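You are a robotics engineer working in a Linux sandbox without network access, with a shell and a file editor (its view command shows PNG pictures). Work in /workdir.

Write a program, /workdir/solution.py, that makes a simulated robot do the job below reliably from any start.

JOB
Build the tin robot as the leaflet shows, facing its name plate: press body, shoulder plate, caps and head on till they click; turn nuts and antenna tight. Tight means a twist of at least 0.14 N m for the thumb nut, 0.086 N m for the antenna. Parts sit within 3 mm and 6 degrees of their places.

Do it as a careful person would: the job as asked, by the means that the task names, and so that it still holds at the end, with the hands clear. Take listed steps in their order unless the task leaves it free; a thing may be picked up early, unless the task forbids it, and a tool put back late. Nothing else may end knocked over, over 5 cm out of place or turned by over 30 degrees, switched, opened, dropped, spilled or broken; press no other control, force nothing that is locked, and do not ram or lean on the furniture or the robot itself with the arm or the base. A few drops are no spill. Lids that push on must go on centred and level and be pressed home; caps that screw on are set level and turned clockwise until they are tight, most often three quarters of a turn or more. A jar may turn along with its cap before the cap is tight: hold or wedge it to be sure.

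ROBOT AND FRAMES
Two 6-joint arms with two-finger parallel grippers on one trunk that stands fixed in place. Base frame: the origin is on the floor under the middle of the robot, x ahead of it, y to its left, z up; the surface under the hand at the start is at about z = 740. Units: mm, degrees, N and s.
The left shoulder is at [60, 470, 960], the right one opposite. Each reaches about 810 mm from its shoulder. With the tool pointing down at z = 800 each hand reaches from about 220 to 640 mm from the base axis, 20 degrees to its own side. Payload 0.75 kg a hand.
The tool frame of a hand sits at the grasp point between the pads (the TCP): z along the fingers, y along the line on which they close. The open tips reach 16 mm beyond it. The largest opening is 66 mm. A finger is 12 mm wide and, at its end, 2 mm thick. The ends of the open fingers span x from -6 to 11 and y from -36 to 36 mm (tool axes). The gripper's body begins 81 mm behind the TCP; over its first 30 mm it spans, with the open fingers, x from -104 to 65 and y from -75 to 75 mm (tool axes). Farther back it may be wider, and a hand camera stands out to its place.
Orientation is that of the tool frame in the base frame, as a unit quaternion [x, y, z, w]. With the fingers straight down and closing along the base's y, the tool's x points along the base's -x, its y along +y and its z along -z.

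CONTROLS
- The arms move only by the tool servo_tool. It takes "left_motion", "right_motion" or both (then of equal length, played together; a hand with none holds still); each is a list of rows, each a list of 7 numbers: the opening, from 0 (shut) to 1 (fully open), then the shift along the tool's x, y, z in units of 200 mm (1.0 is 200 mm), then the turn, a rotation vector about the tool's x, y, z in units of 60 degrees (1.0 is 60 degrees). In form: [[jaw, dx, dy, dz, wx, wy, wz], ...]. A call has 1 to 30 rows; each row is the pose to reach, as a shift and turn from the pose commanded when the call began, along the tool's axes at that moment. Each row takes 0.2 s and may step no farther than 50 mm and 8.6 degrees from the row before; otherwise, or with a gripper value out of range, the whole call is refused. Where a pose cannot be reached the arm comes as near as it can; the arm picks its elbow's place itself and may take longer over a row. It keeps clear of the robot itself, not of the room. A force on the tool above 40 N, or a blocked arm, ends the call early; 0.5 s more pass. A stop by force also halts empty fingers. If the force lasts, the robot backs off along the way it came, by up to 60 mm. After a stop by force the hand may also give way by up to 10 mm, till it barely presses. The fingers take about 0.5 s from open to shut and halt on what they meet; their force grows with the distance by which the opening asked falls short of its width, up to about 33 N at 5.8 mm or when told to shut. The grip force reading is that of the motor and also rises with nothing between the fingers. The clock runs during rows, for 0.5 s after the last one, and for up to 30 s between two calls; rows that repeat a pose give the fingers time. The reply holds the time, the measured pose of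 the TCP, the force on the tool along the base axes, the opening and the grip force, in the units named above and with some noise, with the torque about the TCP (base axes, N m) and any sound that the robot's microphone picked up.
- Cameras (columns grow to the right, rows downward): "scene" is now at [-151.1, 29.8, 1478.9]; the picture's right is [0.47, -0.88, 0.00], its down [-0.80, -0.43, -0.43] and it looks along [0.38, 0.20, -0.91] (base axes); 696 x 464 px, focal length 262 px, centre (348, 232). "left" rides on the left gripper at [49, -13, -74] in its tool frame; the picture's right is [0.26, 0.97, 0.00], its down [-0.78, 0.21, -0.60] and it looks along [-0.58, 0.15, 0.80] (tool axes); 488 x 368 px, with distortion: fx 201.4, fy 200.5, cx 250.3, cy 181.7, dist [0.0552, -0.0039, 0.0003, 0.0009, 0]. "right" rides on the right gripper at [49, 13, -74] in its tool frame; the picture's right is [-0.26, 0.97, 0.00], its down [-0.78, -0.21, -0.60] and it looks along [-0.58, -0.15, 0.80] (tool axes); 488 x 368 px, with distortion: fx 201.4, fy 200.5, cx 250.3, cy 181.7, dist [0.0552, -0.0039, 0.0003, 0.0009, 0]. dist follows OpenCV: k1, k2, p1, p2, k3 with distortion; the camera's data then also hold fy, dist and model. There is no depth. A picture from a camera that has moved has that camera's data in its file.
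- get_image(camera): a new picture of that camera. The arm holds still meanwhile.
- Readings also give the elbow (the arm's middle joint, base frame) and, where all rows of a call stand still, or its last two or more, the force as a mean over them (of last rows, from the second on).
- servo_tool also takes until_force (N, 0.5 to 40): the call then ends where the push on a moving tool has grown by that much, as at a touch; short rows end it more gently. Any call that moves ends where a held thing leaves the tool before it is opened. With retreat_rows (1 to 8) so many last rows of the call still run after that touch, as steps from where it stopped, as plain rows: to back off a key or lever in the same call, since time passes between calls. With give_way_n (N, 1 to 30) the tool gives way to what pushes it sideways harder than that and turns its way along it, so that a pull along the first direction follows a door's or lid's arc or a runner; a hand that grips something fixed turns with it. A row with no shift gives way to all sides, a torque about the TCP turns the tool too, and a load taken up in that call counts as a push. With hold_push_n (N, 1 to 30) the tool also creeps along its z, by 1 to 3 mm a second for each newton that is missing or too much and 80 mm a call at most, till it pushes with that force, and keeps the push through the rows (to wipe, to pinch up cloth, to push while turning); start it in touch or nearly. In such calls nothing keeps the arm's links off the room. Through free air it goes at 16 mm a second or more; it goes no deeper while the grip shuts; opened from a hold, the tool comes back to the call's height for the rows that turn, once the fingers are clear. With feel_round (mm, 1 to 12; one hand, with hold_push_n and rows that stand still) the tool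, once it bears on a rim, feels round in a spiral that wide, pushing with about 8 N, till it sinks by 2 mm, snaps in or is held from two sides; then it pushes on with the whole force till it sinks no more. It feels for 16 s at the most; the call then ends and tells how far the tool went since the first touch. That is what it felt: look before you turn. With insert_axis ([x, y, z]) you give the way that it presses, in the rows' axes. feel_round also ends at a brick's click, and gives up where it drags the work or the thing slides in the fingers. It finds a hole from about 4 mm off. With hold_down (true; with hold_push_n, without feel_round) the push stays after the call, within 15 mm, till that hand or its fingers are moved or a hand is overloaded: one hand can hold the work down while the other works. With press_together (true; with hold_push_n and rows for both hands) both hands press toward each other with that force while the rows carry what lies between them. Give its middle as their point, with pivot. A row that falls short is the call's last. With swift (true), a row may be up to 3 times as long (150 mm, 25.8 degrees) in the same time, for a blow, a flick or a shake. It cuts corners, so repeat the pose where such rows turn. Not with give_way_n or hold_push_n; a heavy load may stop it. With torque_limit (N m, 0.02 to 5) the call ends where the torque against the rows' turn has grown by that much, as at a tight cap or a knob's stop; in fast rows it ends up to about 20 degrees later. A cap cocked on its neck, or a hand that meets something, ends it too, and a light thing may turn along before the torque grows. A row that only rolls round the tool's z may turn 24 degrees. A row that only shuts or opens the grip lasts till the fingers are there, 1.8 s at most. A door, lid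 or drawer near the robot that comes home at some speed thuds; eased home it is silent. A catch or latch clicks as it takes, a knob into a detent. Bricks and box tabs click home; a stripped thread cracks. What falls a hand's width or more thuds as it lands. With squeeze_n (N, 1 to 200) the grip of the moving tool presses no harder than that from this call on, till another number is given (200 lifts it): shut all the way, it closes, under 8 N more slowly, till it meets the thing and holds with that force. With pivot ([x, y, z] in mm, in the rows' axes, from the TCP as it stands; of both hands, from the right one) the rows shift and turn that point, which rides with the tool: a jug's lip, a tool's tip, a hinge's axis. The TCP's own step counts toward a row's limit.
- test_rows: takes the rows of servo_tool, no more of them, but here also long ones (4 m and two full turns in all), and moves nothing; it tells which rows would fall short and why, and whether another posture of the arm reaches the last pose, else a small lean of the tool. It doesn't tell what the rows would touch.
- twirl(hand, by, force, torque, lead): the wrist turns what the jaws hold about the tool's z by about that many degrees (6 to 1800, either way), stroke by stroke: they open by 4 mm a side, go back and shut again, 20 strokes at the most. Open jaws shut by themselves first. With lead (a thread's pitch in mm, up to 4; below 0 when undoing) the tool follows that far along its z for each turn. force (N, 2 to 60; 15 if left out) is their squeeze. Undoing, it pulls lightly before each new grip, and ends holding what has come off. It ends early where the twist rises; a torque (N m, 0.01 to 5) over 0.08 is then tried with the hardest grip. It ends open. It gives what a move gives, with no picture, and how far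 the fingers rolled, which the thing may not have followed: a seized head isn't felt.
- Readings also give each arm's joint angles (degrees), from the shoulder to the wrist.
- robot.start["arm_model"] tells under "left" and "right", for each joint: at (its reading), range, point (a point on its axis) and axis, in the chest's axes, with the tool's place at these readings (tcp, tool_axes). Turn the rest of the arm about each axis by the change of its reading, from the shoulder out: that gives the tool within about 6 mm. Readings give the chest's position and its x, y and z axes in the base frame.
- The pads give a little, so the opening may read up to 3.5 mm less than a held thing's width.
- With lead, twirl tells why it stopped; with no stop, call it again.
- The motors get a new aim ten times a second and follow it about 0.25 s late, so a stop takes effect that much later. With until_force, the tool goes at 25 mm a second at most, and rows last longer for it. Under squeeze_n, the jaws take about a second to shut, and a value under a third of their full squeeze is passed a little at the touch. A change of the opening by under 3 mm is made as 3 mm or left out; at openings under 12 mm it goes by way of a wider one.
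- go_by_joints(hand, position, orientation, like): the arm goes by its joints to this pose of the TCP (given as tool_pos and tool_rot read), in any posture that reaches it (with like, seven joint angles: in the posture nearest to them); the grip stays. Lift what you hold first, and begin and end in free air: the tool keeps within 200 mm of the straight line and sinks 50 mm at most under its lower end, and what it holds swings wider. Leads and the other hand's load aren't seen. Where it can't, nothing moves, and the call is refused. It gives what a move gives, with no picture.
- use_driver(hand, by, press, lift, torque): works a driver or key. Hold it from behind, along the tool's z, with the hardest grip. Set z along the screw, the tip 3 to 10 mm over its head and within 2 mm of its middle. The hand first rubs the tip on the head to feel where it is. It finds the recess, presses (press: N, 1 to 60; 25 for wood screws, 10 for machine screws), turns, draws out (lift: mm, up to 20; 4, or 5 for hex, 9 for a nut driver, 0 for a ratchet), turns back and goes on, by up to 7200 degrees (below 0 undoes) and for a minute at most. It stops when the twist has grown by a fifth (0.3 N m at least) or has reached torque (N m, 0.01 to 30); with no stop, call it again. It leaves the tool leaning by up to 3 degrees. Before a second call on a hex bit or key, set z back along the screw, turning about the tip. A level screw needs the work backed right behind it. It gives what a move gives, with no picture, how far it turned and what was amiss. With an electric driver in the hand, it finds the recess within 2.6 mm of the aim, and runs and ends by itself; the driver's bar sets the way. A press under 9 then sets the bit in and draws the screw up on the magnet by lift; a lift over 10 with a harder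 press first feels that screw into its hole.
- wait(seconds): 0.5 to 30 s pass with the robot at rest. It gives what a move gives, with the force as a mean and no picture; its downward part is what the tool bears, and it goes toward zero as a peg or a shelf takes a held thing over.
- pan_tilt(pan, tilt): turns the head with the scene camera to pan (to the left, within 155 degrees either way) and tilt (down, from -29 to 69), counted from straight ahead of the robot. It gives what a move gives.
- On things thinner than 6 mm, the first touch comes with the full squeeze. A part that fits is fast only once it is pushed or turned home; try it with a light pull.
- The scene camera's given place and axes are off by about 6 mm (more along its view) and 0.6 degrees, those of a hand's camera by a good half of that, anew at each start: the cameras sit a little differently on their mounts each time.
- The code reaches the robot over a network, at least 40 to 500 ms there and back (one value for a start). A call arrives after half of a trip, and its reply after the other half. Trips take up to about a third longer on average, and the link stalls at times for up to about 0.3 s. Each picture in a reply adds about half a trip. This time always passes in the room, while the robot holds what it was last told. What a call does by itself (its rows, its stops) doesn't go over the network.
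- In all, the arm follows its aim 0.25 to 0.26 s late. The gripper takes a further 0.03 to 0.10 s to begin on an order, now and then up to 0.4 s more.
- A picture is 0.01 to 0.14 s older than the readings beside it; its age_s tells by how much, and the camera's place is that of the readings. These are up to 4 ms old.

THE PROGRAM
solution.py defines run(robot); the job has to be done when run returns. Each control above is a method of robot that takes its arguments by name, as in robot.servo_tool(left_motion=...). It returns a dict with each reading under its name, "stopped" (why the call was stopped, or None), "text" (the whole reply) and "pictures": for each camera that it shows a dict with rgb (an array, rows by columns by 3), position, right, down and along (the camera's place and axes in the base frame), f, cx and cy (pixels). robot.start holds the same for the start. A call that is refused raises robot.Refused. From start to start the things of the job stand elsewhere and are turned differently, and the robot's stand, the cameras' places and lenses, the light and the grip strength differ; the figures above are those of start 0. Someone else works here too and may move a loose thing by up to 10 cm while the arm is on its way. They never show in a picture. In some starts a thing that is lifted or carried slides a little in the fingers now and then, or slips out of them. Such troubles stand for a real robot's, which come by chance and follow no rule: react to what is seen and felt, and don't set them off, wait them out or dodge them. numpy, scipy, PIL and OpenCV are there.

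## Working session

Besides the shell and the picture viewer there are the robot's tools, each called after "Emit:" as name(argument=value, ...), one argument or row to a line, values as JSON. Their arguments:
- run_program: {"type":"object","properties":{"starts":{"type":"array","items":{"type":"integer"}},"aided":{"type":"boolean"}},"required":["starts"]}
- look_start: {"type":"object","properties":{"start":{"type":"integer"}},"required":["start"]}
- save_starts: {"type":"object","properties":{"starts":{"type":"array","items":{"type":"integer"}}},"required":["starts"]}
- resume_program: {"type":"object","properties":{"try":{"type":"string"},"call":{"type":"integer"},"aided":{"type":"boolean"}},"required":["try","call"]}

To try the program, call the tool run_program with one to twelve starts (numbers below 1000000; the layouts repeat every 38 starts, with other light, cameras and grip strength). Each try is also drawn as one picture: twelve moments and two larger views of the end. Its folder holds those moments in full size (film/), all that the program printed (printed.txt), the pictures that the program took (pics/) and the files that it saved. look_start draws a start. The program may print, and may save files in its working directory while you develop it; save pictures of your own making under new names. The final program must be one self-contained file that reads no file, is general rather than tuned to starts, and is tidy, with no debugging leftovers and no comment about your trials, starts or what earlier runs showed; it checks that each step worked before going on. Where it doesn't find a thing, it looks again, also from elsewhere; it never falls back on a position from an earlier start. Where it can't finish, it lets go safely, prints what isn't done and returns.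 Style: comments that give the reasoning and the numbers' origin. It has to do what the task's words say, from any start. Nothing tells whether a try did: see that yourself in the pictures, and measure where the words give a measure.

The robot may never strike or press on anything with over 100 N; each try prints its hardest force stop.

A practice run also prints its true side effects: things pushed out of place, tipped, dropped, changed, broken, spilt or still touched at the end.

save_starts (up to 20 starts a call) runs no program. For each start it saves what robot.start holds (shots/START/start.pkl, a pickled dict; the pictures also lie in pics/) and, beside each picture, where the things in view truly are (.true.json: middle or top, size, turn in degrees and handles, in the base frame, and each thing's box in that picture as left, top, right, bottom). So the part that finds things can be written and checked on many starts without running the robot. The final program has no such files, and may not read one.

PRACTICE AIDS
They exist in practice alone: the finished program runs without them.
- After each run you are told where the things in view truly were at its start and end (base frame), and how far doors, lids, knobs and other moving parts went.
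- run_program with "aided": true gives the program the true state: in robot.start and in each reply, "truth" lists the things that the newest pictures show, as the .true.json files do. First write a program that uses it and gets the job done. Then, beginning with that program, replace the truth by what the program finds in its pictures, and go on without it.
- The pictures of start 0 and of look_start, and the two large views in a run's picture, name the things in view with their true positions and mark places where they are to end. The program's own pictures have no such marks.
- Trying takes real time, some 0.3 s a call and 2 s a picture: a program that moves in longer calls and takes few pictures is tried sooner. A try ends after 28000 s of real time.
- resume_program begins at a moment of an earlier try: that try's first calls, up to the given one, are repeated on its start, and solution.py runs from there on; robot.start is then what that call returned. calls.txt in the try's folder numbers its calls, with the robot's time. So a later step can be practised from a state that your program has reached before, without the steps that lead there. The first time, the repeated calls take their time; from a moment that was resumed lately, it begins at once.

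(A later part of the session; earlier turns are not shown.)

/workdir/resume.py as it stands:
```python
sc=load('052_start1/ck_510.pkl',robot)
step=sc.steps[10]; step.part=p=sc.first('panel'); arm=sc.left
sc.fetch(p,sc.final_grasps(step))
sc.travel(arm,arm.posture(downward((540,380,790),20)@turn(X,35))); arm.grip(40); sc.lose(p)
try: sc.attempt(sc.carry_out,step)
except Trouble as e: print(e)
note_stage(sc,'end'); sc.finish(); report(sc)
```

View /workdir/v/a.png

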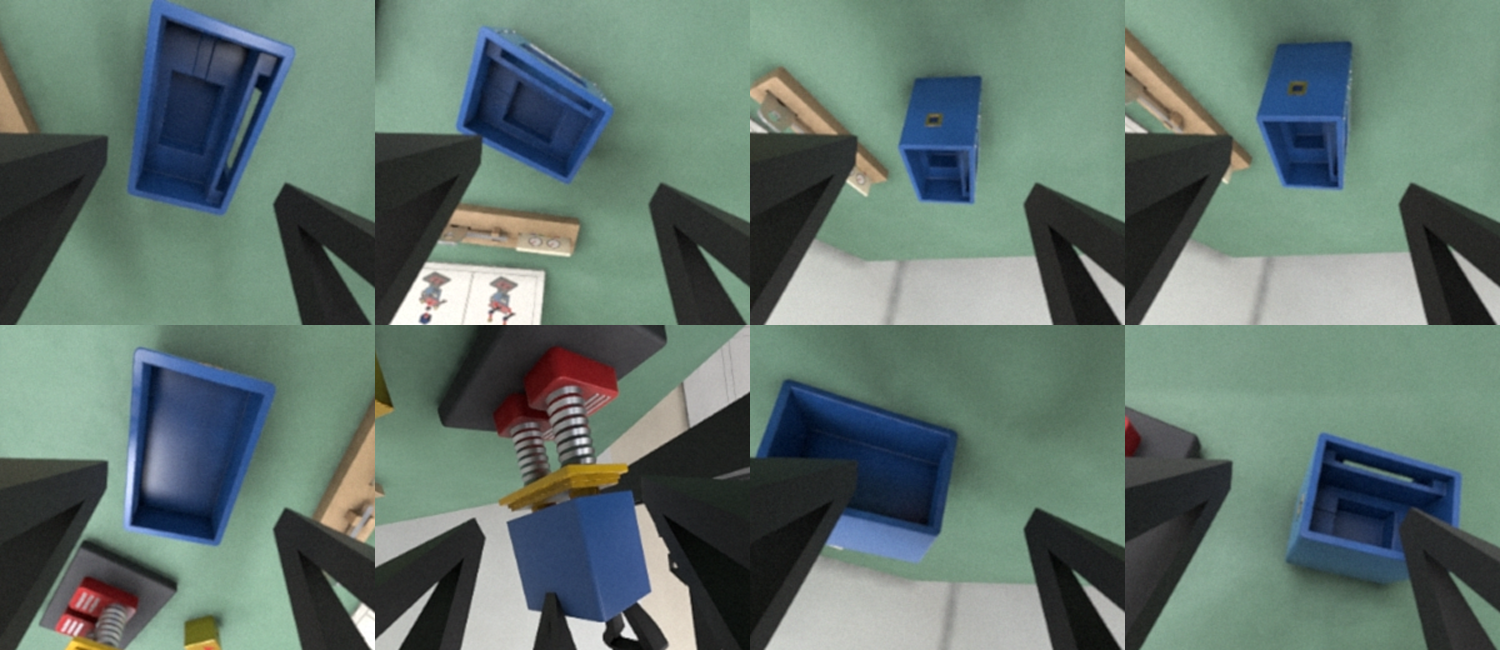

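```bash
cd /workdir; ls; wc src/*.py; cat devsol.py
```

```text
__pycache__
dev.py
devsol.py
dimfit.py
dims.pkl
dr.py
dry.py
e1.py
e2.py
e3.py
e4.py
ed.py
ev.py
fin.py
final.py
hv.py
lay
lib0.py
make.py
models.py
mont.py
o.sh
o1.txt
o2.txt
old
pics
rebuild.py
res_0.pkl
res_2.pkl
resume.py
rp.py
runs
shots
show.py
sm.sh
solution.py
src
src_bak1
src_bak2
src_bak3
src_bak4
src_bak5
src_bak6
src_bak7
src_bak8
src_bak9
start0
t.py
t1.py
t10.py
t11.pkl
t11.py
t12.py
t13.py
t2.py
t3.py
t4.py
t5.py
t6.py
t7.py
t8.py
t9.py
topview.py
v
xp.py
   222   1187   9069 src/a_geom.py
   131   1256   8498 src/b_parts.py
   363   2196  17424 src/c_vision.py
   111    811   5966 src/d_kin.py
   244   1540  12422 src/e_arm.py
   312   2084  16766 src/f_scene.py
   443   3101  25758 src/g_find.py
   451   3533  26200 src/h_handle.py
   623   4417  35529 src/i_build.py
   208    981   9253 src/j_job.py
  3108  21106 166885 total
import sys; sys.path.insert(0,'/workdir')
from xp import *
def run(robot):
    if robot.start['time_s']>1:
        exec(open('/workdir/resume.py').read(),dict(globals(),robot=Rec(robot))); return
    sc=Job(Rec(robot)); n=int(os.getcwd().split('start')[-1])
    if 4180<=n<4300:
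        sc.attempt(lambda: sc.take_stock(sc.kit)); save(sc,'stock'); json.dump(list(G.every.values()),open('/workdir/lay/%d.json'%(n%38),'w'))
        os.system('cp ck_%d.pkl /workdir/lay/%d.pkl; rm -f ck_*.pkl'%(G.n,n%38)); robot.pan_tilt(pan=150,tilt=-25); return
    if 1000<=n<2000:
        exec(open('/workdir/e4.py').read(),globals())
        K=['leg','cap','motor','foot','crown','arm','head','nut','antenna','hip','body','ring','shoulder']; k=(n*7)%13
        droptest(sc,(K[k:]+K[:k])*2,n)
    else:
        if 2000<=n<3000:
            old=Builder.press
            Builder.press=lambda s,step,T: None if s.left.held else old(s,step,T)
        old2=Job.carry_out; once=[]
        def hook(s,step):
            if 3000<=n<3500 and step.kind=='nut' and not once:
                once.append(1); p=s.choose(step); s.lay(p,p.T@shift(0,0,14)@UNDER); note('HOOK nut flipped in the model')
            if 3500<=n<3800 and step.kind=='shoulder' and not once:
                once.append(1); k=s.steps[9]; s.hover(k); s.take_hold(k); a=s.left; a.grip(0)
                a.glide(shift(*(s.goal(k)[:3,0]*75))@a.T,step=6); a.grip(30); a.glide(raised(a.T,60)); note('HOOK key dropped')
            return old2(s,step)
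        Job.carry_out=hook
        sc.run()
    note_stage(sc,'end'); report(sc)
```

```bash
cd /workdir; cat src/g_find.py
```

```text
# ---------------------------------------------------------------------------
# Finding the parts: the scene camera shows where something lies, and a hand's camera what it is.
# ---------------------------------------------------------------------------

def grown(mask, by):
    return cv2.dilate(mask.astype(np.uint8), cv2.getStructuringElement(cv2.MORPH_ELLIPSE, (2 * by + 1,) * 2)) > 0


def opened(mask, size):
    """The mask without what is thinner than `size` pixels."""
    return ndimage.grey_opening(mask, size)


def islands(mask):
    """The mask's connected pieces, the largest first, each as an array of pixels (column, row)."""
    labels, count = ndimage.label(mask, np.ones((3, 3)))
    return sorted((np.argwhere(labels == k + 1)[:, ::-1] for k in range(count)), key=len, reverse=True)


def posed(family, P):
    return [(P @ T, shape) for T, shape in family]


class View:
    """A picture with its camera's pose C, for comparing whole areas of colour."""

    def __init__(self, picture, C):
        self.picture, self.C, self.gains = picture, C, {}
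        self.grid = np.dstack(np.meshgrid(np.arange(picture.width), np.arange(picture.height)))
        self.rays = (picture.rays(self.grid) @ C[:3, :3].T).reshape(picture.height, picture.width, 3)
        # A hole or a small black thing takes on the hue round it, but it is darker than any shadow.
        light = picture.tint[..., 2]
        self.pit = ramp(ndimage.grey_closing(light, 13) - light, 0.3, 0.7)
        self.bare = ramp(np.hypot(*np.moveaxis(picture.tint[..., :2], 2, 0)), 0.16, 0.07) * ramp(light, -1.3, -0.9) * (1 - self.pit)
        self.green = self.bare > 0.4

    def ground(self, uv, height=0.0):
        """Where the pixels lie on a level this far above the table."""
        rays = self.picture.rays(uv) @ self.C[:3, :3].T
        return self.C[:3, 3] + rays * (TABLE_Z + height - self.C[2, 3]) / np.minimum(rays[:, 2:], -0.05)

    def pixels(self, points):
        return self.picture.project(apply(inv(self.C), points))

    def paint(self, bodies, window=np.s_[:, :], margin=0.0):
        """The colours that these posed shapes would show in a window of the picture; -1 where there is none."""
        rays = self.rays[window].reshape(-1, 3)
        depth, colours = (TABLE_Z - 10 - self.C[2, 3]) / np.minimum(rays[:, 2], -1e-6), np.full(len(rays), -1)
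        for T, shape in bodies:
            d, c = (shape if margin else shape.painted).cast(apply(inv(T), self.C[:3, 3]), rays @ T[:3, :3], margin)
            colours[d < depth] = c[d < depth]
            depth = np.minimum(depth, d)
        return colours.reshape(self.rays[window].shape[:2])

    def window(self, bodies, samples=999):
        """The part of the picture that holds the shapes, thinned out to about so many samples a side."""
        uv = self.pixels(np.concatenate([apply(T, shape.vertices) for T, shape in bodies]))
        low, high = (np.clip(c, 0, [self.picture.width, self.picture.height]).astype(int) for c in (uv.min(0) - 1, uv.max(0) + 2))
        step = 1 + (high - low).max() // samples
        return np.s_[low[1]:high[1]:step, low[0]:high[0]:step]

    def gain(self, colour):
        """What a pixel says for a shape that has this colour there: 1.3 if it has it too, -1 if it is bare table."""
        if colour not in self.gains:
            like = self.picture.likeness
            if colour == HOLE:
                # A hole shows its dark wall or the table, but not the bright paint round it.
                gain = 0.3 + np.maximum(1 - np.max([like(c) for c in (RED, BLUE, YELLOW, ORANGE)], axis=0), self.pit)
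            elif colour == BLACK:
                gain = 0.3 + np.maximum(like(colour), self.pit) - 1.3 * self.bare
            else:
                # Steel mirrors the table, so the table's colour says less against it.
                gain = 0.3 + like(colour) * (1 - self.pit) - (0.7 if colour == STEEL else 1.3) * self.bare
            self.gains[colour] = gain.astype(np.float32)
        return self.gains[colour]


class Draft:
    """One answer to what a blob is: a part with its riders, at the pose P."""

    def __init__(self, part, family, rest, P):
        self.part, self.family, self.rest, self.P = part, family, rest, P

    def settle(self, view, blob):
        """Slides the draft to where it explains the most. Returns False if its size or main colour rules it out."""
        # The first pass only centres it, since its size in the picture changes with its place.
        for nudges in ([0], np.linspace(-0.4, 0.4, 9)):
            bodies = posed(self.family, self.P)
            window = view.window(bodies, 3 * len(nudges) + 10)
            colours, area = view.paint(bodies, window), window[0].step ** 2
            uv, colours = view.grid[window][colours >= 0], colours[colours >= 0]
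            main = np.bincount(np.r_[colours, TABLE]).argmax()
            # Of a steel part, the blob may hold no more than the face that doesn't mirror the table.
            if not (0.35 < len(uv) * area / len(blob) < (5 if main == STEEL else 2.8)
                    and view.picture.likeness(main)[blob[:, 1], blob[:, 0]].mean() > 0.12):
                return False
            shifts = blob.mean(0) - uv.mean(0) + np.array(list(product(nudges, nudges))) * math.sqrt(len(uv) * area)
            gains = area * sum(sample(view.gain(c), uv[colours == c][:, None] + shifts).sum(0) for c in np.unique(colours))
            self.gain = gains.max()
            self.move(view, view.pixels(apply(self.P, self.part.shape.centre)) + shifts[gains.argmax()], self.P)
        return True

    def move(self, view, uv, P):
        """Lays the draft on the table with its middle at a pixel, turned as P is."""
        M = P @ inv(self.rest)
        spot = view.ground(uv, apply(self.rest, self.part.shape.centre)[2] - TABLE_Z)[0]
        self.P = shift(*spot[:2]) @ turn(Z, heading([M[0, 0] + M[1, 1], M[1, 0] - M[0, 1]])) @ self.rest

    def sharpen(self, view, fingers):
        """Fits the draft's edges, with some freedom off the table for a camera that isn't calibrated yet."""
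        middle = shift(*apply(self.P, self.part.shape.centre))
        guess = Guess(middle)
        sightings = [Sighting(view.picture, shape, [inv(view.C), guess, inv(middle) @ T]) for T, shape in posed(self.family, self.P)]
        Belief((guess, [4, 4, 5, 2, 2, 9])).fit(sightings + fingers, (8, 4, 2))
        self.support = max(s.support for s in sightings)
        self.show(view, guess.value @ inv(middle) @ self.P)

    def show(self, view, fitted):
        """Paints the draft at the pose that was fitted, and sums up what the picture says for it."""
        self.fitted, bodies = fitted, posed(self.family, fitted)
        self.move(view, view.pixels(apply(fitted, self.part.shape.centre)), fitted)
        window = view.window(bodies)
        self.colours = np.full(view.green.shape, -1)
        self.colours[window] = view.paint(bodies, window)
        self.gain = sum(view.gain(c)[self.colours == c].sum() for c in np.unique(self.colours) if c >= 0)
        self.quality = self.gain / 1.3 / max((self.colours >= 0).sum(), 1)
        return self

    def reversed(self, view):
        """The draft turned end for end within the same outline, so that only its marks can tell the two apart."""
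        middle = self.part.shape.centre
        fitted = self.fitted @ shift(*middle) @ turn(self.rest[2, :3], 180) @ shift(*-middle)
        return Draft(self.part, self.family, self.rest, None).show(view, fitted)

    def same(self, other):
        if other.rest is not self.rest:
            return False
        repeat = REPEAT.get(self.part.kind, 360) if abs(self.rest[2, 2]) > 0.9 else 180 if self.part.kind in ENDS_ALIKE else 360
        return abs(wrap(heading((self.P @ inv(other.P))[:3, 0]) * 360 / repeat)) * repeat / 360 < 20

    def lead_over(self, other, view):
        """How many pixels speak for this draft against the other, leaving out slivers along the edges."""
        differ = opened(self.colours != other.colours, 2)
        own, rival = self.colours[differ], other.colours[differ]
        # Brightness counts for a third, as it changes with the shade.
        mine, theirs, seen = (tint * [1, 1, 0.3] for tint in (TINTS[own], TINTS[rival], view.picture.tint[differ]))
        votes = ((2 * seen - mine - theirs) * (mine - theirs)).sum(1) / (((mine - theirs) ** 2).sum(1) + 1e-6)
        holes = (own == HOLE) * 1 - (rival == HOLE)
        return np.where(holes, holes * (2 * view.pit[differ] - 1), np.clip(votes, -1, 1)).sum()


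class Finder(Scene):
    # Till the parts are found, the hands stay above the tallest of them, the stand's rods.
    UNKNOWN = (shift(500, 0, TABLE_Z), Shape(box(1000, 2000, 0, 100, BLACK)))
    SURE = 12       # A wrong draft leads by a few pixels at the most.
    sought = ()     # The parts that the last search did not find.
    puzzles = ()    # The places at which it saw something that it could not make out.
    scene_error = np.eye(4)     # The scene camera's true pose in the frame of its given one.

    def family(self, root):
        return [(inv(root.T) @ part.T, part.shape) for part in self.kit if part.root is root]

    def missing(self):
        return [part for part in self.kit if part.host is None and not part.guess]

    def identify(self, view, blob, fingers):
        """The draft that explains the blob best, with its lead over the next best; None if there is none."""
        ways = {(part.kind, *(up.round(1) + 0)): (part, up) for part in self.kit if part.host is None for up in part.ups}
        drafts = []
        for part, up in ways.values():
            family, rest = self.family(part), resting(part.shape, up)
            for yaw in range(0, REPEAT.get(part.kind, 360) if abs(up[2]) > 0.9 else 360, 15):
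                draft = Draft(part, family, rest, None)
                draft.move(view, blob.mean(0), turn(Z, yaw) @ rest)
                if draft.settle(view, blob):
                    drafts.append(draft)
                elif yaw == 0:
                    break
        best = []
        for draft in sorted(drafts, key=lambda draft: -draft.gain):
            if (sum(other.rest is draft.rest for other in best) < 4 and len(best) < 12 + 3 * len(draft.part.ups)
                    and draft.gain > 0.4 * max([other.gain for other in best] + [0]) and not any(map(draft.same, best))):
                best.append(draft)
        for draft in best:
            draft.sharpen(view, fingers)
        best = sorted((draft for draft in best if draft.support > 0.45), key=lambda draft: -draft.gain)
        best[1:1] = [draft.reversed(view) for draft in best[:1]]
        best = [draft for k, draft in enumerate(best) if not any(map(draft.same, best[:k]))]
        for draft in best:
            draft.lead = min((draft.lead_over(other, view) for other in best if other is not draft), default=99)
        note_drafts(view, blob, best)
        return max(best, key=lambda draft: draft.lead, default=None)

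    def beyond_table(self, points):
        return (points[..., :2] @ self.table[:, :2].T + self.table[:, 2]).max(-1)

    def scan(self, arm, point, hunches):
        """Finds what the arm's last picture shows besides the known parts.

        A thing that is partly hidden, or that could as well be another, waits for a better view. If there
        is such a thing near the point, its place is returned, and what it seems to be is added to `hunches`."""
        picture, C = arm.picture, arm.T @ arm.mount.value
        known = sorted((part for part in self.parts if not isinstance(part.root.host, Arm)
                        and 0 < apply(inv(C), part.centre)[2] < 330
                        and picture.inside(picture.project(apply(inv(C), part.centre)))), key=lambda part: -part.shape.radius)
        if known:
            found = self.fit([arm], known, (8, 4, 2), 20)
            for part in known:
                if part.host is None and not part.built and part not in self.hidden:
                    if part.doubted and found[part] < FOUND:
                        note('  phantom', part.kind, part.centre)
                        self.forget(part)
                    part.doubted = found[part] < FOUND + 0.15 * part.doubted
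            known = [part for part in known if part.root.guess and (found[part] > FOUND or part in self.hidden or part.built)]
        view, fingers = View(picture, arm.T @ arm.mount.value), self.fingers(arm, arm)
        hiding = [(view.C @ follow(s.chain)[0], s.shape) for s in fingers]
        blocked = grown(view.paint(hiding, margin=1.0) >= 0, 3) | ~picture.inside(view.grid, 2)
        # The leaflet's place is known only roughly, so its outline is taken from the picture: a wide area without green.
        behind = (view.paint(self.fixtures[:2], margin=15.0) >= 0) & grown(opened(~opened(view.green, 5), 35), 3)
        behind |= self.beyond_table(view.ground(view.grid)).reshape(blocked.shape) > 60
        rest = ~view.green & ~blocked & ~behind & (view.paint([(part.T, part.shape) for part in known], margin=3.0) < 0)
        tried = []

        def blobs(mask):
            for blob in islands(opened(mask, 2)):
                spot = view.ground(blob.mean(0), 12)[0]
                # The smallest part covers 200 square millimetres, and steel may show only by half.
                if (len(blob) > 30 and len(blob) * (apply(inv(view.C), spot)[2] / picture.f[0]) ** 2 > 100
                        and np.linalg.norm(spot - view.C[:3, 3]) < 330 and self.beyond_table(spot) < 10):
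                    yield blob, spot, np.linalg.norm(view.ground(blob, 12) - point, axis=1).min() < 35

        # Things that overlap in the picture are told apart by their colours.
        for colour in (None, BLUE, RED, YELLOW, WOOD, BLACK, None):
            for blob, spot, wanted in blobs(rest if colour is None else rest & (picture.likeness(colour) > 0.5)):
                if not self.missing() or any(np.linalg.norm(spot - other) < 8 for other in tried):
                    continue
                tried.append(spot)
                draft = self.identify(view, blob, fingers)
                # A piece of a large part can look like a small one, so a small one has to be seen whole.
                if (not draft or draft.lead <= self.SURE and not wanted
                        or not picture.inside(view.pixels(apply(draft.fitted, draft.part.shape.vertices))).all()
                        or grown(blocked, 1)[draft.colours >= 0].mean() > 0.2 * (draft.part.shape.radius > 45)):
                    continue
                part = self.adopt(arm, draft, known)
                if part and draft.lead > self.SURE:
                    known += [member for member in self.kit if member.root is part]
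                    rest &= ~grown(draft.colours >= 0, 3)
                    note('  found', part.kind, part.centre, part.T[2, :3], heading(part.T[:3, 0]))
                elif part:
                    hunches.append((draft.lead, part, part.T))
                    self.forget(part)
        return next((spot for _, spot, wanted in blobs(rest) if wanted and self.missing()), None)

    def adopt(self, arm, draft, seen):
        """Takes the draft for a known part of its kind that should be near there, or else for a missing one."""
        kin = [part for part in self.kit if part.kind == draft.part.kind and part.host is None and part not in seen]
        spot = apply(draft.P, draft.part.shape.centre)
        kin = [part for part in kin if part.guess and np.linalg.norm(part.centre - spot) < 45] + [part for part in kin if not part.guess]
        if not kin:
            return None
        part, saved = kin[0], self.belief.save()
        before = dict(vars(part))
        self.lay(part, draft.P, 25, 10)
        family = [member for member in self.kit if member.root is part]
        if part.kind in ('stand', 'rack'):
            draft.lead = self.way_round(arm, part, family)
        # The right shape has some 70 to 85 % of its edges in the picture, a wrong one up to 55 %.
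        if self.fit([arm], family, (4, 2))[part] > 0.6:
            part.doubted = not part.built
            return part
        self.belief.restore(saved)
        vars(part).update(before)
        return None

    def way_round(self, arm, part, family):
        """The stand's plate and the rack's block are alike end for end, and steel takes on the colours round it.

        So the edges decide which way they face. Returns by how much; a wrong way wins by 6 points at the most."""
        start, ways, scores = self.belief.save(), [part.links, part.links + [turn(Z, 180)]], []
        for part.links in ways:
            sightings = self.sightings(arm, family)
            self.belief.fit(sightings, (4, 2))
            scores.append(sum((2 * s.support - 1) * s.seen for s in sightings))
            self.belief.restore(start)
        part.links = ways[np.argmax(scores)]
        note('  way round', part.kind, *scores)
        return np.ptp(scores)

    def viewpoint(self, arm, point, yaws, pitches):
        facing = heading(point - arm.linkage.shoulder)
        for yaw, pitch, distance in product(yaws, pitches, (225, 255, 290)):
            T = self.aimed(arm, point, downward(point, facing + yaw, pitch), distance, (0, -0.4))
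            q, line_of_sight = arm.posture(T), np.linspace(point, (T @ arm.mount.value)[:3, 3], 12)[3:]
            if (q is not None and DECK.gaps(line_of_sight, np.full(9, 10.0)).min() > 0
                    and self.gaps(arm, arm.balls(q, Arm.FULL), self.obstacles(), ()).min() > 15):
                return q
        return None

    def inspect(self, point, aside=False):
        """Looks at a point from above, then from round about, till it is clear what lies there."""
        arms = sorted((arm for arm in self.arms if not arm.held),
                      key=lambda arm: np.linalg.norm(point - arm.linkage.shoulder) + 120 * self.parked(arm))
        hunches, aslant, views = [], (30, 20, 10, 0, 40), 0
        angles = [((0, 25, -25), (0, 12, 25, 40, -15, -30)), ((60, 40), aslant), ((-60, -40), aslant),
                  ((0, 15, -15), aslant), ((130, 100), aslant), ((-130, -100), aslant)]
        for arm, (yaws, pitches) in product(arms, angles[aside:]):
            q = self.viewpoint(arm, point, yaws, pitches) if views < 6 else None
            if q is not None:
                self.park(arm.other)
                self.travel(arm, q, Arm.FULL)
                arm.shoot()
                note_view(self, arm, point)
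                point, views = self.scan(arm, point, hunches), views + 1
                if point is None:
                    return
        self.puzzles = [*self.puzzles, point]
        for _, part, T in sorted(hunches, key=lambda hunch: -hunch[0])[:1]:
            if not part.guess:
                note('  hunch', part.kind, T[:3, 3])
                self.lay(part, T, 6, 4)

    def overview(self):
        """A picture of the whole table, with the pixels that the arms cover."""
        picture = Picture(self.robot.get_image(camera='scene')['pictures']['scene'])
        view = View(picture, picture.read @ self.scene_error)
        view.arms = np.zeros_like(view.green)
        for *centre, radius in np.concatenate([arm.balls() for arm in self.arms]):
            way = centre - view.C[:3, 3]
            view.arms |= view.rays @ unit(way) > math.cos((radius + 25) / np.linalg.norm(way))
        return view

    def map_table(self, view):
        """The table is the hull of the largest green area, and the leaflet the largest white area on it."""
        top = cv2.convexHull(islands(opened(view.green, 3))[0].astype(np.int32))
        self.table = ConvexHull(view.ground(top)[:, :2]).equations
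        tint = view.picture.tint
        white = (tint[..., 0] + tint[..., 1] > 0.15) & (np.abs(tint[..., 0] - tint[..., 1]) < 0.2) & (tint[..., 2] > 0.05)
        white &= cv2.fillConvexPoly(np.zeros(white.shape, np.uint8), top, 1) > 0
        sheet = islands(ndimage.binary_closing(white, np.ones((3, 3))))[0]
        foot = view.ground([(u, sheet[sheet[:, 0] == u, 1].max() + 0.5) for u in np.unique(sheet[:, 0])])
        # Parts in front of the leaflet notch its foot line, so the line that the most points lie on is taken.
        lines = [(a, unit(b - a)) for a, b in zip(foot, foot[len(foot) // 3:])]
        near = max((np.abs(np.cross(way, foot - a)[:, 2]) < 6 for a, way in lines), key=np.sum)
        slope, offset = np.polyfit(foot[near, 1], foot[near, 0], 1)
        y = (foot[near, 1].min() + foot[near, 1].max()) / 2
        self.fixtures[1:] = [(shift(slope * y + offset, y, TABLE_Z) @ turn(Z, -heading([1, slope])), LEAFLET)]

    def calibrate(self, view):
        """The hands' cameras have placed the parts to some 2 mm, which tells where the scene camera truly is."""
        camera = Guess(view.C)
        Belief((camera, [6, 6, 10, 0.6, 0.6, 0.6])).fit(
            [Sighting(view.picture, part.shape, [Back(camera), part.T]) for part in self.parts], (9, 6, 3, 2))
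        self.scene_error = inv(view.picture.read) @ camera.value
        note('scene', to_step(self.scene_error), self.fixtures[1][0][:2, 3])
        self.map_table(View(view.picture, camera.value))
        note('leaflet', self.fixtures[1][0][:2, 3])

    def gone(self, view, part):
        """Whether the scene picture shows bare table where the part should be, give or take 15 mm."""
        bodies = posed(self.family(part), part.T)
        window = view.window(bodies)
        own = view.paint(bodies, window) >= 0
        return own.any() and grown(opened(~view.green, 2), 4)[window][own].mean() < 0.4

    def leads(self, view):
        """Points at which the scene picture shows something besides the known parts."""
        known = view.paint([body for body in self.obstacles() if body is not self.UNKNOWN], margin=9.0) >= 0
        inside = self.beyond_table(view.ground(view.grid)).reshape(known.shape) < -8
        blobs = islands(opened(~view.green & inside & ~known & ~view.arms, 2))
        return [view.ground(blob.mean(0), 12)[0] for blob in blobs if len(blob) > 7]

    def blind_spots(self, view):
        """Points round which the scene picture doesn't show all of the table, the most hidden first."""
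        grid = np.array(list(product(range(220, 800, 95), range(-650, 800, 95), [TABLE_Z + 12])))
        round_about = (grid[:, None] + np.array(list(product(*[range(-45, 46, 15)] * 2, [-12])))).reshape(-1, 3)
        free = self.beyond_table(round_about) < 0
        for T, shape in self.obstacles():
            if shape is not self.UNKNOWN[1]:
                free &= shape.gaps(apply(inv(T), round_about + 5 * Z), np.zeros(len(free))) > 12
        hidden = (sample(~view.green * np.float32(1), view.pixels(round_about)) * free).reshape(len(grid), -1).mean(1)
        return [grid[k] for k in np.argsort(-hidden) if hidden[k] > 0.03]

    def search(self, view, needed):
        """Follows up the scene picture till nothing is missing. A glint can make one part look like another,
        so each is seen twice. Only for `needed` parts does the search go on where the scene camera can't see."""
        visited, checked, self.puzzles = [self.left.T[:3, 3]], [], []

        def fresh(points, done):
            return [p for p in points if cdist([p], done or [Z]).min() > 20
                    and min(np.linalg.norm((p - arm.linkage.shoulder)[:2]) for arm in self.arms) < 800]

        while True:
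            leads = fresh(self.leads(view), visited) if self.missing() else []
            doubted = fresh([part.centre for part in self.parts if part.doubted and part.host is None], checked)
            points = sorted(leads or doubted, key=lambda p: np.linalg.norm(p - visited[-1]))
            if not points and any(part in needed for part in self.missing()):
                whences = [np.r_[part.whence[:2], TABLE_Z + 12] for part in self.missing() if part in needed and part.whence.any()]
                points = fresh(whences + self.blind_spots(view), visited)
            if not points:
                return
            note('lead', points[0], len(leads), len(doubted), [part.kind for part in self.missing()][:4])
            aside = bool(doubted and not leads)
            (checked if aside else visited).append(points[0])
            self.inspect(points[0], aside)

    def take_stock(self, needed):
        """Checks that the loose parts are still where they were, and looks for the missing ones."""
        if self.table is not None:
            view = self.overview()
            for part in self.parts:
                if part.host is None and self.gone(view, part):
                    note('gone', part.kind, part.centre)
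                    self.forget(part)
        if not any(part in needed or part not in self.sought for part in self.missing()):
            return
        for arm in self.arms:
            self.park(arm)
        self.left.call('pan_tilt', pan=0, tilt=50)
        view, first = self.overview(), self.scene_error is Finder.scene_error
        if first:
            self.map_table(view)
        self.fixtures.append(self.UNKNOWN)
        try:
            self.search(view, needed)
            if any(part in needed for part in self.missing()):
                self.search(view, needed)
        finally:
            self.fixtures.pop()
        if first:
            self.calibrate(view)
        self.sought = self.missing()
        for part in self.sought:
            self.lose(part)

    def seek(self, arm, part):
        """The part is not where it was thought to be; it may still be in the picture."""
        point, root = part.centre, part.root
        self.forget(root)
        self.scan(arm, point, [])
        if not root.guess:
            raise Trouble('the %s is not where it was' % root.kind)
```

```bash
cd /workdir; cat src/i_build.py | head -330
```

```text
# ---------------------------------------------------------------------------
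# Building: the left hand puts each part on while the right hand's camera watches from the side.
# ---------------------------------------------------------------------------

class Step:
    """One part's place in its host's frame. It goes in along `way`; `gates` are the distances
    from its place at which a hole has to meet a pin."""

    def __init__(self, kind, host, seat, gates, finish=None, stop=0.0, torque=0.0, way=-Z):
        self.kind, self.host, self.seat, self.gates = kind, host, shift(*seat), gates
        self.finish, self.stop, self.way, self.torque = finish, stop, way, torque
        # A wide part that is blocked at one end swings in the fingers, and so lets the hand sink some way too.
        self.deep = 3.3 if kind in ('body', 'shoulder') else 2.3
        # How far in a part has to be to be pressed or let go; the panel slides down the rest of its slot by itself.
        self.enough = gates[-1] - 3 if finish == 'press' else gates[-1] - 7 if kind == 'panel' else stop + 2.5
        self.part, self.spin, self.begun, self.done = None, 0, False, False


# The leaflet's order. The places follow from the parts' sizes: each rests on the one before.
STEPS = (
    [('foot', 'stand', (s * 22, -5.6, 15.5), (84.5, 73, 8.5)) for s in BOTH]
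    + [('leg', 'stand', (s * 22, 6, 31.5), (68.5, 57)) for s in BOTH]
    + [('hip', 'stand', (0, 6, 77.5), (22.5, 11))]
    + [('nut', 'stand', (s * 22, 6, 88.5), (11.5,), 'screw', 6.2, 0.14) for s in BOTH]
    + [('body', 'hip', (0, 0, 5), (6.5,), 'press', 1),
       ('motor', 'body', (0, 3.8, 29), (43, 16.4)),
       ('key', 'body', (57.4, 3.8, 47.3), (37.3, 15.3), None, 0, 0, -X),
       ('panel', 'body', (0, -21.6, 30), (42, 35), None, 19),
       ('shoulder', 'body', (0, 0, 65.8), (6.2,), 'press')]
    + [('arm', 'shoulder', (s * 52, 0, 11.8), (23.6, 15.8)) for s in BOTH]
    + [('cap', 'shoulder', (s * 52, 0, 27.6), (7.8,), 'press') for s in BOTH]
    + [('ring', 'shoulder', (0, 0, 11.8), (21, 9.3)),
       ('head', 'shoulder', (0, 0, 22.8), (10,), 'press'),
       ('crown', 'head', (0, 0, 37.6), (17.6,)),
       ('antenna', 'head', (0, 0, 47.8), (7.4,), 'screw', 4, 0.086)])
# Where the fingertips can push on a part that has to click, and their opening there.
PUSHES = {'body': ((0, 2.6, 29), 0), 'shoulder': ((0, 0, 11.8), 30), 'cap': ((0, 0, 15.8), 0), 'head': ((0, 0, 37), 18)}


class Swollen:
    """A shape with 10 mm to spare round it."""

    def __init__(self, shape):
        self.shape = shape

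    def gaps(self, points, radii):
        return self.shape.gaps(points, radii + 10)


class Builder(Handler):
    HOVER = 7.0     # A part is lined up this far before its first gate.
    SWEEP = 93.0    # Half the stand's diagonal, with 12 mm to spare.

    def __init__(self, robot):
        super().__init__(robot)
        self.steps = [Step(*step) for step in STEPS]

    def built(self, kind):
        return next(part for part in self.kit if part.kind == kind and part.built)

    def corridor(self, start, end):
        """The room that the stand sweeps, turning as it may."""
        sweep = Shape(rod(2 * self.SWEEP, 0, 100, BLACK))
        return [(shift(*point, TABLE_Z), sweep) for point in np.linspace(start, end, 2 + int(np.linalg.norm(end - start) / 40))]

    def within(self, part, shapes):
        balls = moved(part.T, part.shape.balls)
        return any(shape.gaps(apply(inv(T), balls[:, :3]), balls[:, 3]).min() < 0 for T, shape in shapes)

    def rack_gap(self, *corners):
        """How near the stand comes to the rack on ways through these points; sliding swings its corners by a third as far."""
        stand, rack = self.built('stand'), self.first('rack')
        corners = np.broadcast_arrays(stand.T[:2, 3], *corners)
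        way = np.concatenate([np.linspace(a, b, 12) for a, b in zip(corners, corners[1:])])
        if not rack.guess:
            return np.full(way.shape[1], 99.0)
        slid = np.linalg.norm(np.diff(way, axis=0, prepend=way[:1]), axis=2).cumsum(0)
        edge = apply(rack.T, list(product(np.linspace(-75, 75, 9), (-22, 22), [0])))[:, :2]
        seen = np.abs((edge - way[:, :, None]) @ stand.T[:2, :2])
        square = np.linalg.norm(np.maximum(seen - stand.shape.high[:2], 0), axis=3).min(2)
        return np.maximum(square - slid / 3, np.linalg.norm(seen, axis=3).min(2) - self.SWEEP)[1:].min(0)

    def choose_site(self):
        """Where to build, and where to slide the stand next; the rack has to stay, so the way may lead round it.

        Twirling needs an upright hand, which reaches 560 mm at the antenna's height."""
        here = self.built('stand').T[:2, 3]
        grid = np.stack(np.meshgrid(np.arange(280, 600, 10.0), np.arange(-50, 350, 10.0)), -1).reshape(-1, 2)
        grid = np.r_[[here], grid[self.beyond_table(grid) < -90]]
        left, right = (np.linalg.norm(grid - arm.linkage.shoulder[:2], axis=1) for arm in self.arms)
        length = np.linalg.norm(grid - here, axis=1)
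        costs = (0.02 * np.maximum(left - 460, 0) + 0.02 * np.maximum(right - 780, 0) + 0.003 * length + (length > 0)
                 + 100 * ((left > 515) | (left < 340) | (right > 860)) + 2 * (self.rack_gap(grid) < 5) * (length > 0))
        costs += 0.012 * np.maximum(self.beyond_table(grid) + 170, 0)       # What falls should stay on the table.
        # The key goes in from 115 mm to the side, where the hand must still be able to lean either way.
        key = np.linalg.norm(grid + 115 * self.built('stand').T[:2, 0] - self.left.linkage.shoulder[:2], axis=1)
        costs += 0.04 * np.maximum(key - 515, 0)
        # The right hand passes its parts over at the table's front edge, midway between the arms: that has to stay free.
        front = -self.table[np.argmin(self.table[:, 0]), 2] / self.table[:, 0].min()
        costs += 0.06 * np.maximum(220 - np.linalg.norm(grid - [max(front + 60, 300), 0], axis=1), 0)
        way = np.linspace(np.broadcast_to(here, grid.shape), grid, 12)
        for part in self.parts:
            if part.host is None and not part.built:
                gaps = cdist(way.reshape(-1, 2), apply(part.T, part.shape.balls[:, :3])[:, :2]).min(1).reshape(12, -1)
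                if part.kind == 'rack':
                    costs += 2 * ramp(gaps[-1], 170, 100) + 30 * ramp(gaps[-1], 110, 80) * (length > 0)
                else:
                    costs += 0.3 * ramp(gaps[-1], 170, 100) + (gaps.min(0) < 100) * (length > 0)
        hemmed = np.zeros(len(grid))
        for T, shape in self.fixtures:
            P = apply(inv(T), np.c_[grid, np.full(len(grid), TABLE_Z + 10)])
            hemmed += 0.2 * (30 - shape.gaps(P, np.full(len(P), 150.0)))
        site = grid[np.argmin(costs + hemmed)]
        if self.rack_gap([site])[0] > 5:
            return site, site
        costs = (0.003 * (length + np.linalg.norm(grid - site, axis=1)) + 0.1 * np.maximum(15 - self.rack_gap(grid, site), 0)
                 + 0.02 * np.maximum(left - 620, 0) + 0.1 * hemmed + 100 * (length < 40))
        return site, grid[np.argmin(costs)]

    def drag_stand(self, site):
        """The stand outweighs the hand's payload, so it is slid by the foot of its leading rod."""
        arm, stand = self.left, self.built('stand')
        way = np.r_[site - stand.T[:2, 3], 0]
        ahead = max(GRIPS['stand'], key=lambda grip: stand.T[:3, :3] @ grip.centre @ way)

        def aslant(grasp):
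            return abs(np.cross(stand.T[:3, :3] @ grasp.across, unit(way))[2])

        others = self.obstacles([stand])
        holds = list(islice(self.holds(arm, stand, stand.T, others, [
            g for g in grasps('stand') if g.grip is ahead and abs(g.tilt) >= 20]), 120))
        holds.sort(key=lambda hold: hold[0] - 0.8 * min(abs(hold[1].tilt), 30) + 60 * aslant(hold[1]))
        for share, (_, grasp) in product((1, 0.7, 0.4), holds):
            # A pull along the pads makes the rod creep out of them within some 110 mm; a pull across them doesn't.
            pull = way * min(share, 80 / (aslant(grasp) * np.linalg.norm(way) + 1))
            if all(self.room(arm, stand, shift(*(pull * t)) @ stand.T, grasp, others) for t in (1, 0.5)):
                note('drag', pull, grasp.spin, grasp.tilt, aslant(grasp))
                if self.close_on(arm, stand, grasp):
                    start = arm.T
                    arm.glide(shift(*pull) @ start, step=10)
                    self.lay(stand, shift(*((arm.T - start)[:3, 3] * [1, 1, 0])) @ stand.T, 8, 15)
                    arm.grip(grasp.gape)
                    arm.glide(arm.T @ shift(0, 0, -self.BACK), raised(arm.T @ shift(0, 0, -self.BACK), 45))
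                    self.travel(arm, self.viewpoint(arm, stand.centre, (0, 25, -25), (0, 12, 25)), Arm.FULL)
                    self.sight(arm, stand, 24)
                return
        raise Trouble('the left hand can not get at the stand')

    def survey_stand(self):
        """Views of the stand from several sides place it, and teach both arms their true poses near it."""
        stand = self.built('stand')
        for arm in self.arms:
            facing = heading(stand.centre - arm.linkage.shoulder)
            views = [(0, 10, 260), (-70, 0, 210), (70, 0, 210), (0, 0, 170)] if arm is self.left else [(0, 35, 260), (-45, 45, 230), (45, 45, 230)]
            for yaw, pitch, distance in views:
                q = arm.posture(self.aimed(arm, stand.centre, downward(stand.centre, facing + yaw, pitch), distance))
                if q is not None and self.gaps(arm, arm.balls(q), self.obstacles(), ()).min() > 15:
                    self.travel(arm, q, Arm.FULL)
                    self.sight(arm, stand, 24)
            self.park(arm)

    def prepare_site(self):
        stand = self.built('stand')
        for _ in range(9):
            site, stop = self.choose_site()
            note('site', site, stop, stand.T[:2, 3], heading(stand.T[:3, 0]))
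            if np.linalg.norm(site - stand.T[:2, 3]) < 25:
                break
            corridor = self.corridor(stand.T[:2, 3], stop) + self.corridor(stop, site)
            for part in self.loose():
                if self.within(part, corridor):
                    self.fetch(part, self.upright_grasps(part), corridor)
            self.drag_stand(stop)
        self.survey_stand()
        self.clear_shadow()

    def clear_shadow(self):
        """Moves away the parts that no hand could get at once the robot has grown beside them."""
        stand, fixtures = self.built('stand'), self.fixtures
        places, robot = {'stand': stand.T}, []
        for step in self.steps:
            places[step.kind] = places[step.host] @ step.seat
            for part in self.loose():
                if part.kind == step.kind:
                    finals, others = self.upright_grasps(part), self.loose()
                    try:
                        self.fixtures = fixtures + robot
                        shadowed = self.next_move(part, finals, (), others) is None
                    finally:
                        self.fixtures = fixtures
                    if shadowed:
                        note('shadowed', part.kind, part.centre)
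                        self.fetch(part, finals, [(stand.T, Shape(rod(300, 0, 250, BLACK)))])
            robot.append((places[step.kind], Swollen(SHAPES[step.kind])))

    def goal(self, step, distance=0.0, spin=0.0):
        """The pose that the step's part is to have, this far before its place."""
        return self.built(step.host).T @ shift(*(-step.way * distance)) @ step.seat @ turn(Z, spin)

    def stroke(self, step, H, grip, spin, spare):
        """How good it is to put the part on with the tool at H in its frame; None if it can't be done.

        A plan keeps some degrees and millimetres to `spare`, since the part will sit a little otherwise in the hand."""
        arm, way, stop = self.left, [], step.stop + grip.short
        for distance in (step.gates[0] + 20, step.gates[0], (step.gates[0] + stop) / 2, stop):
            way.append(arm.posture(self.goal(step, distance, spin) @ H, way[-1] if way else None, spare))
            if way[-1] is None:
                return None
        balls = np.concatenate([arm.balls(q, grip.width + 6) for q in way])
        gap = self.gaps(arm, balls, self.obstacles([step.part]), ()).min()
        if gap < spare - 4.5:
            return None
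        # The other camera sees most when it looks between the fingers; a twirl needs the wrist's roll both ways.
        side = (self.goal(step, 0, spin) @ H)[:3, 0] @ unit((self.goal(step)[:3, 3] - self.right.linkage.shoulder) * [1, 1, 0])
        return 2 * min(gap, 8) + 8 * abs(side) - abs(way[0][5]) / (6 if step.finish == 'screw' else 20), way[0]

    def best_spin(self, step, H, grip, spare):
        options = [(self.stroke(step, H, grip, spin, spare), spin) for spin in range(0, 360, REPEAT.get(step.kind, 360))]
        return max(((found[0], spin) for found, spin in options if found), default=(0, None))[1]

    def final_grasps(self, step):
        @cache
        def serves(grip, spin, tilt):
            return self.best_spin(step, Grasp(grip, spin, tilt).H, grip, 3.5) is not None

        steepest = 30 if step.kind in RACKED else 0
        return [g for g in grasps(step.kind) if g.grip.final and abs(g.tilt) <= steepest + 20 * g.grip.flat
                and serves(g.grip, g.spin % REPEAT.get(step.kind, 360), g.tilt)]

    def tool_at(self, step, distance, offset=np.zeros(6)):
        """The tool's pose that holds the part this far before its place, off by a small step in the host's axes."""
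        goal = self.goal(step, distance)
        return goal @ from_step(offset) @ turn(Z, step.spin) @ inv(step.part.T) @ self.left.T

    def whereabouts(self, step):
        """How far the part is before its place, and its step from the line that it should go along."""
        error = to_step(inv(self.goal(step)) @ step.part.T @ turn(Z, -step.spin))
        distance = -error[:3] @ step.way
        error[:3] += distance * step.way
        return distance, error

    def push(self, step):
        return -self.left.force @ self.goal(step)[:3, :3] @ step.way

    def neighbours(self, step):
        """What is measured along with the step's part: its host first."""
        host = self.built(step.host)
        return [host] + [part for part in self.parts if part.built and part is not host and part is not step.part
                         and np.linalg.norm(part.centre - self.goal(step)[:3, 3]) < part.shape.radius + 45]

    def line_up(self, step, viewers, distance):
        """Holds the part still, this far before its place, and measures it and the host with both cameras."""
        arm = self.left
        for _ in range(3):
            self.gauge(viewers, step.part, self.neighbours(step))
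            if not self.robot_seen:
                raise Trouble('the stand is not where it was')
            now, error = self.whereabouts(step)
            note('  lined up', now, error, np.sqrt(np.diag(self.belief.doubt([Back(link) for link in self.built(step.host).chain[::-1]] + step.part.chain))))
            if np.linalg.norm(error[:3]) < 2.5 and np.linalg.norm(error[3:]) < 2 and abs(now - distance) < 4:
                return
            arm.land(self.tool_at(step, distance + 8), self.tool_at(step, distance), 2)

    def peck(self, step, gate, offset):
        """Tries the gate straight on; returns how deep the part went, and where. A blocked part presses with some 9 N."""
        # Winding the joints back draws the part out by another 3 mm, and it has to stay within the gate before.
        start = min([gate + 5] + [before - 5.5 for before in step.gates if before > gate])
        self.left.land(self.tool_at(step, start, offset), self.tool_at(step, gate - 4.2, offset), 1.6, free=False)
        distance, error = self.whereabouts(step)
        note('  peck depth %.1f push %.1f' % (gate - distance, self.push(step)), error, offset[:3])
        if 0.5 < gate - distance < step.deep:
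            # It is on a chamfer or in a tight hole, and gets twice the push.
            self.left.glide(self.tool_at(step, gate - 8, offset), step=2)
            note('  twice depth %.1f push %.1f' % (gate - self.whereabouts(step)[0], self.push(step)))
        return gate - self.whereabouts(step)[0], error[:3]

    def enter(self, step, gate, viewers):
        """Gets the hole onto its pin. A blocked peck makes the spots round it less likely; the next goes to the likeliest.

        The cameras are right to some 0.5 mm, seldom worse than 2 mm, and a landing scatters by 0.6 mm.
        Returns False if something stops the part well before the gate."""
        across = np.array([axis for axis in np.eye(3) if not axis @ step.way])
        spots = self.lead[:3] + np.array(list(product(np.linspace(-3, 3, 25), repeat=2))) @ across

        def near(points):
            return np.exp(-cdist(points, spots, 'sqeuclidean') / 2 / 0.6 ** 2)

        odds, drift = (1.5 + cdist([self.lead[:3]], spots, 'sqeuclidean')[0]) ** -2.5, np.zeros(3)
        for count in range(1, 25):
            self.lead[:3] = spots[np.argmax(near(spots) @ odds)]
            depth, spot = self.peck(step, gate, self.lead - np.r_[drift, 0, 0, 0])
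            if not -4 < depth < step.deep:
                self.lead[:3] -= drift
                return depth > 0
            # A chamfer or a pin may have kept the part from the spot that it was sent to, so both lose some of their odds.
            odds *= (1 - 0.6 * near([spot])[0]) * (1 - 0.3 * near([self.lead[:3]])[0])
            drift = np.clip(drift + 0.3 * np.clip(spot - self.lead[:3], -1.5, 1.5), -1.5, 1.5)
            if count % 6 == 0 or depth > 1.6:
                # The pecks may have shifted the part in the fingers.
                self.left.glide(self.tool_at(step, gate + 4), step=4)
                self.gauge(viewers, step.part, self.neighbours(step))
        raise Trouble('the %s does not go in' % step.kind)

    def slide(self, step, distance):
        arm = self.left
        arm.glide(self.tool_at(step, distance, self.lead), step=4)
        note('  slid', distance, *self.whereabouts(step), self.push(step))

    def present(self, part):
        """The hand that holds a flat part sees it edge on, so the other camera is shown its face."""
        arm, spot = self.left, self.built('stand').T[:3, 3] + 215 * Z
        facing = heading(spot - self.right.linkage.shoulder)
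        postures = [arm.posture(downward(spot, facing + yaw)) for yaw in (-75, -105, 75, 105)]
        self.travel(arm, min((q for q in postures if q is not None), key=lambda q: abs(q[5])))
        if self.watch(self.right, part.centre, [part]):
            self.belief.loosen(part.guess, [1, 0, 2, 0, 3, 0])
            self.gauge([self.right], part, enough=0.8)

    def approach(self, step):
        """Brings the held part before its first gate, and the right camera beside it."""
        arm, part = self.left, step.part
        if part.kind in RACKED and not arm.grasp.grip.flat:
            self.present(part)
        H = inv(part.T) @ arm.T
        spin = self.best_spin(step, H, arm.grasp.grip, 0.5)
        if spin is None:
            raise Trouble('the %s can not go on as it is held' % part.kind)
        step.spin, gate = spin, step.gates[0]
```

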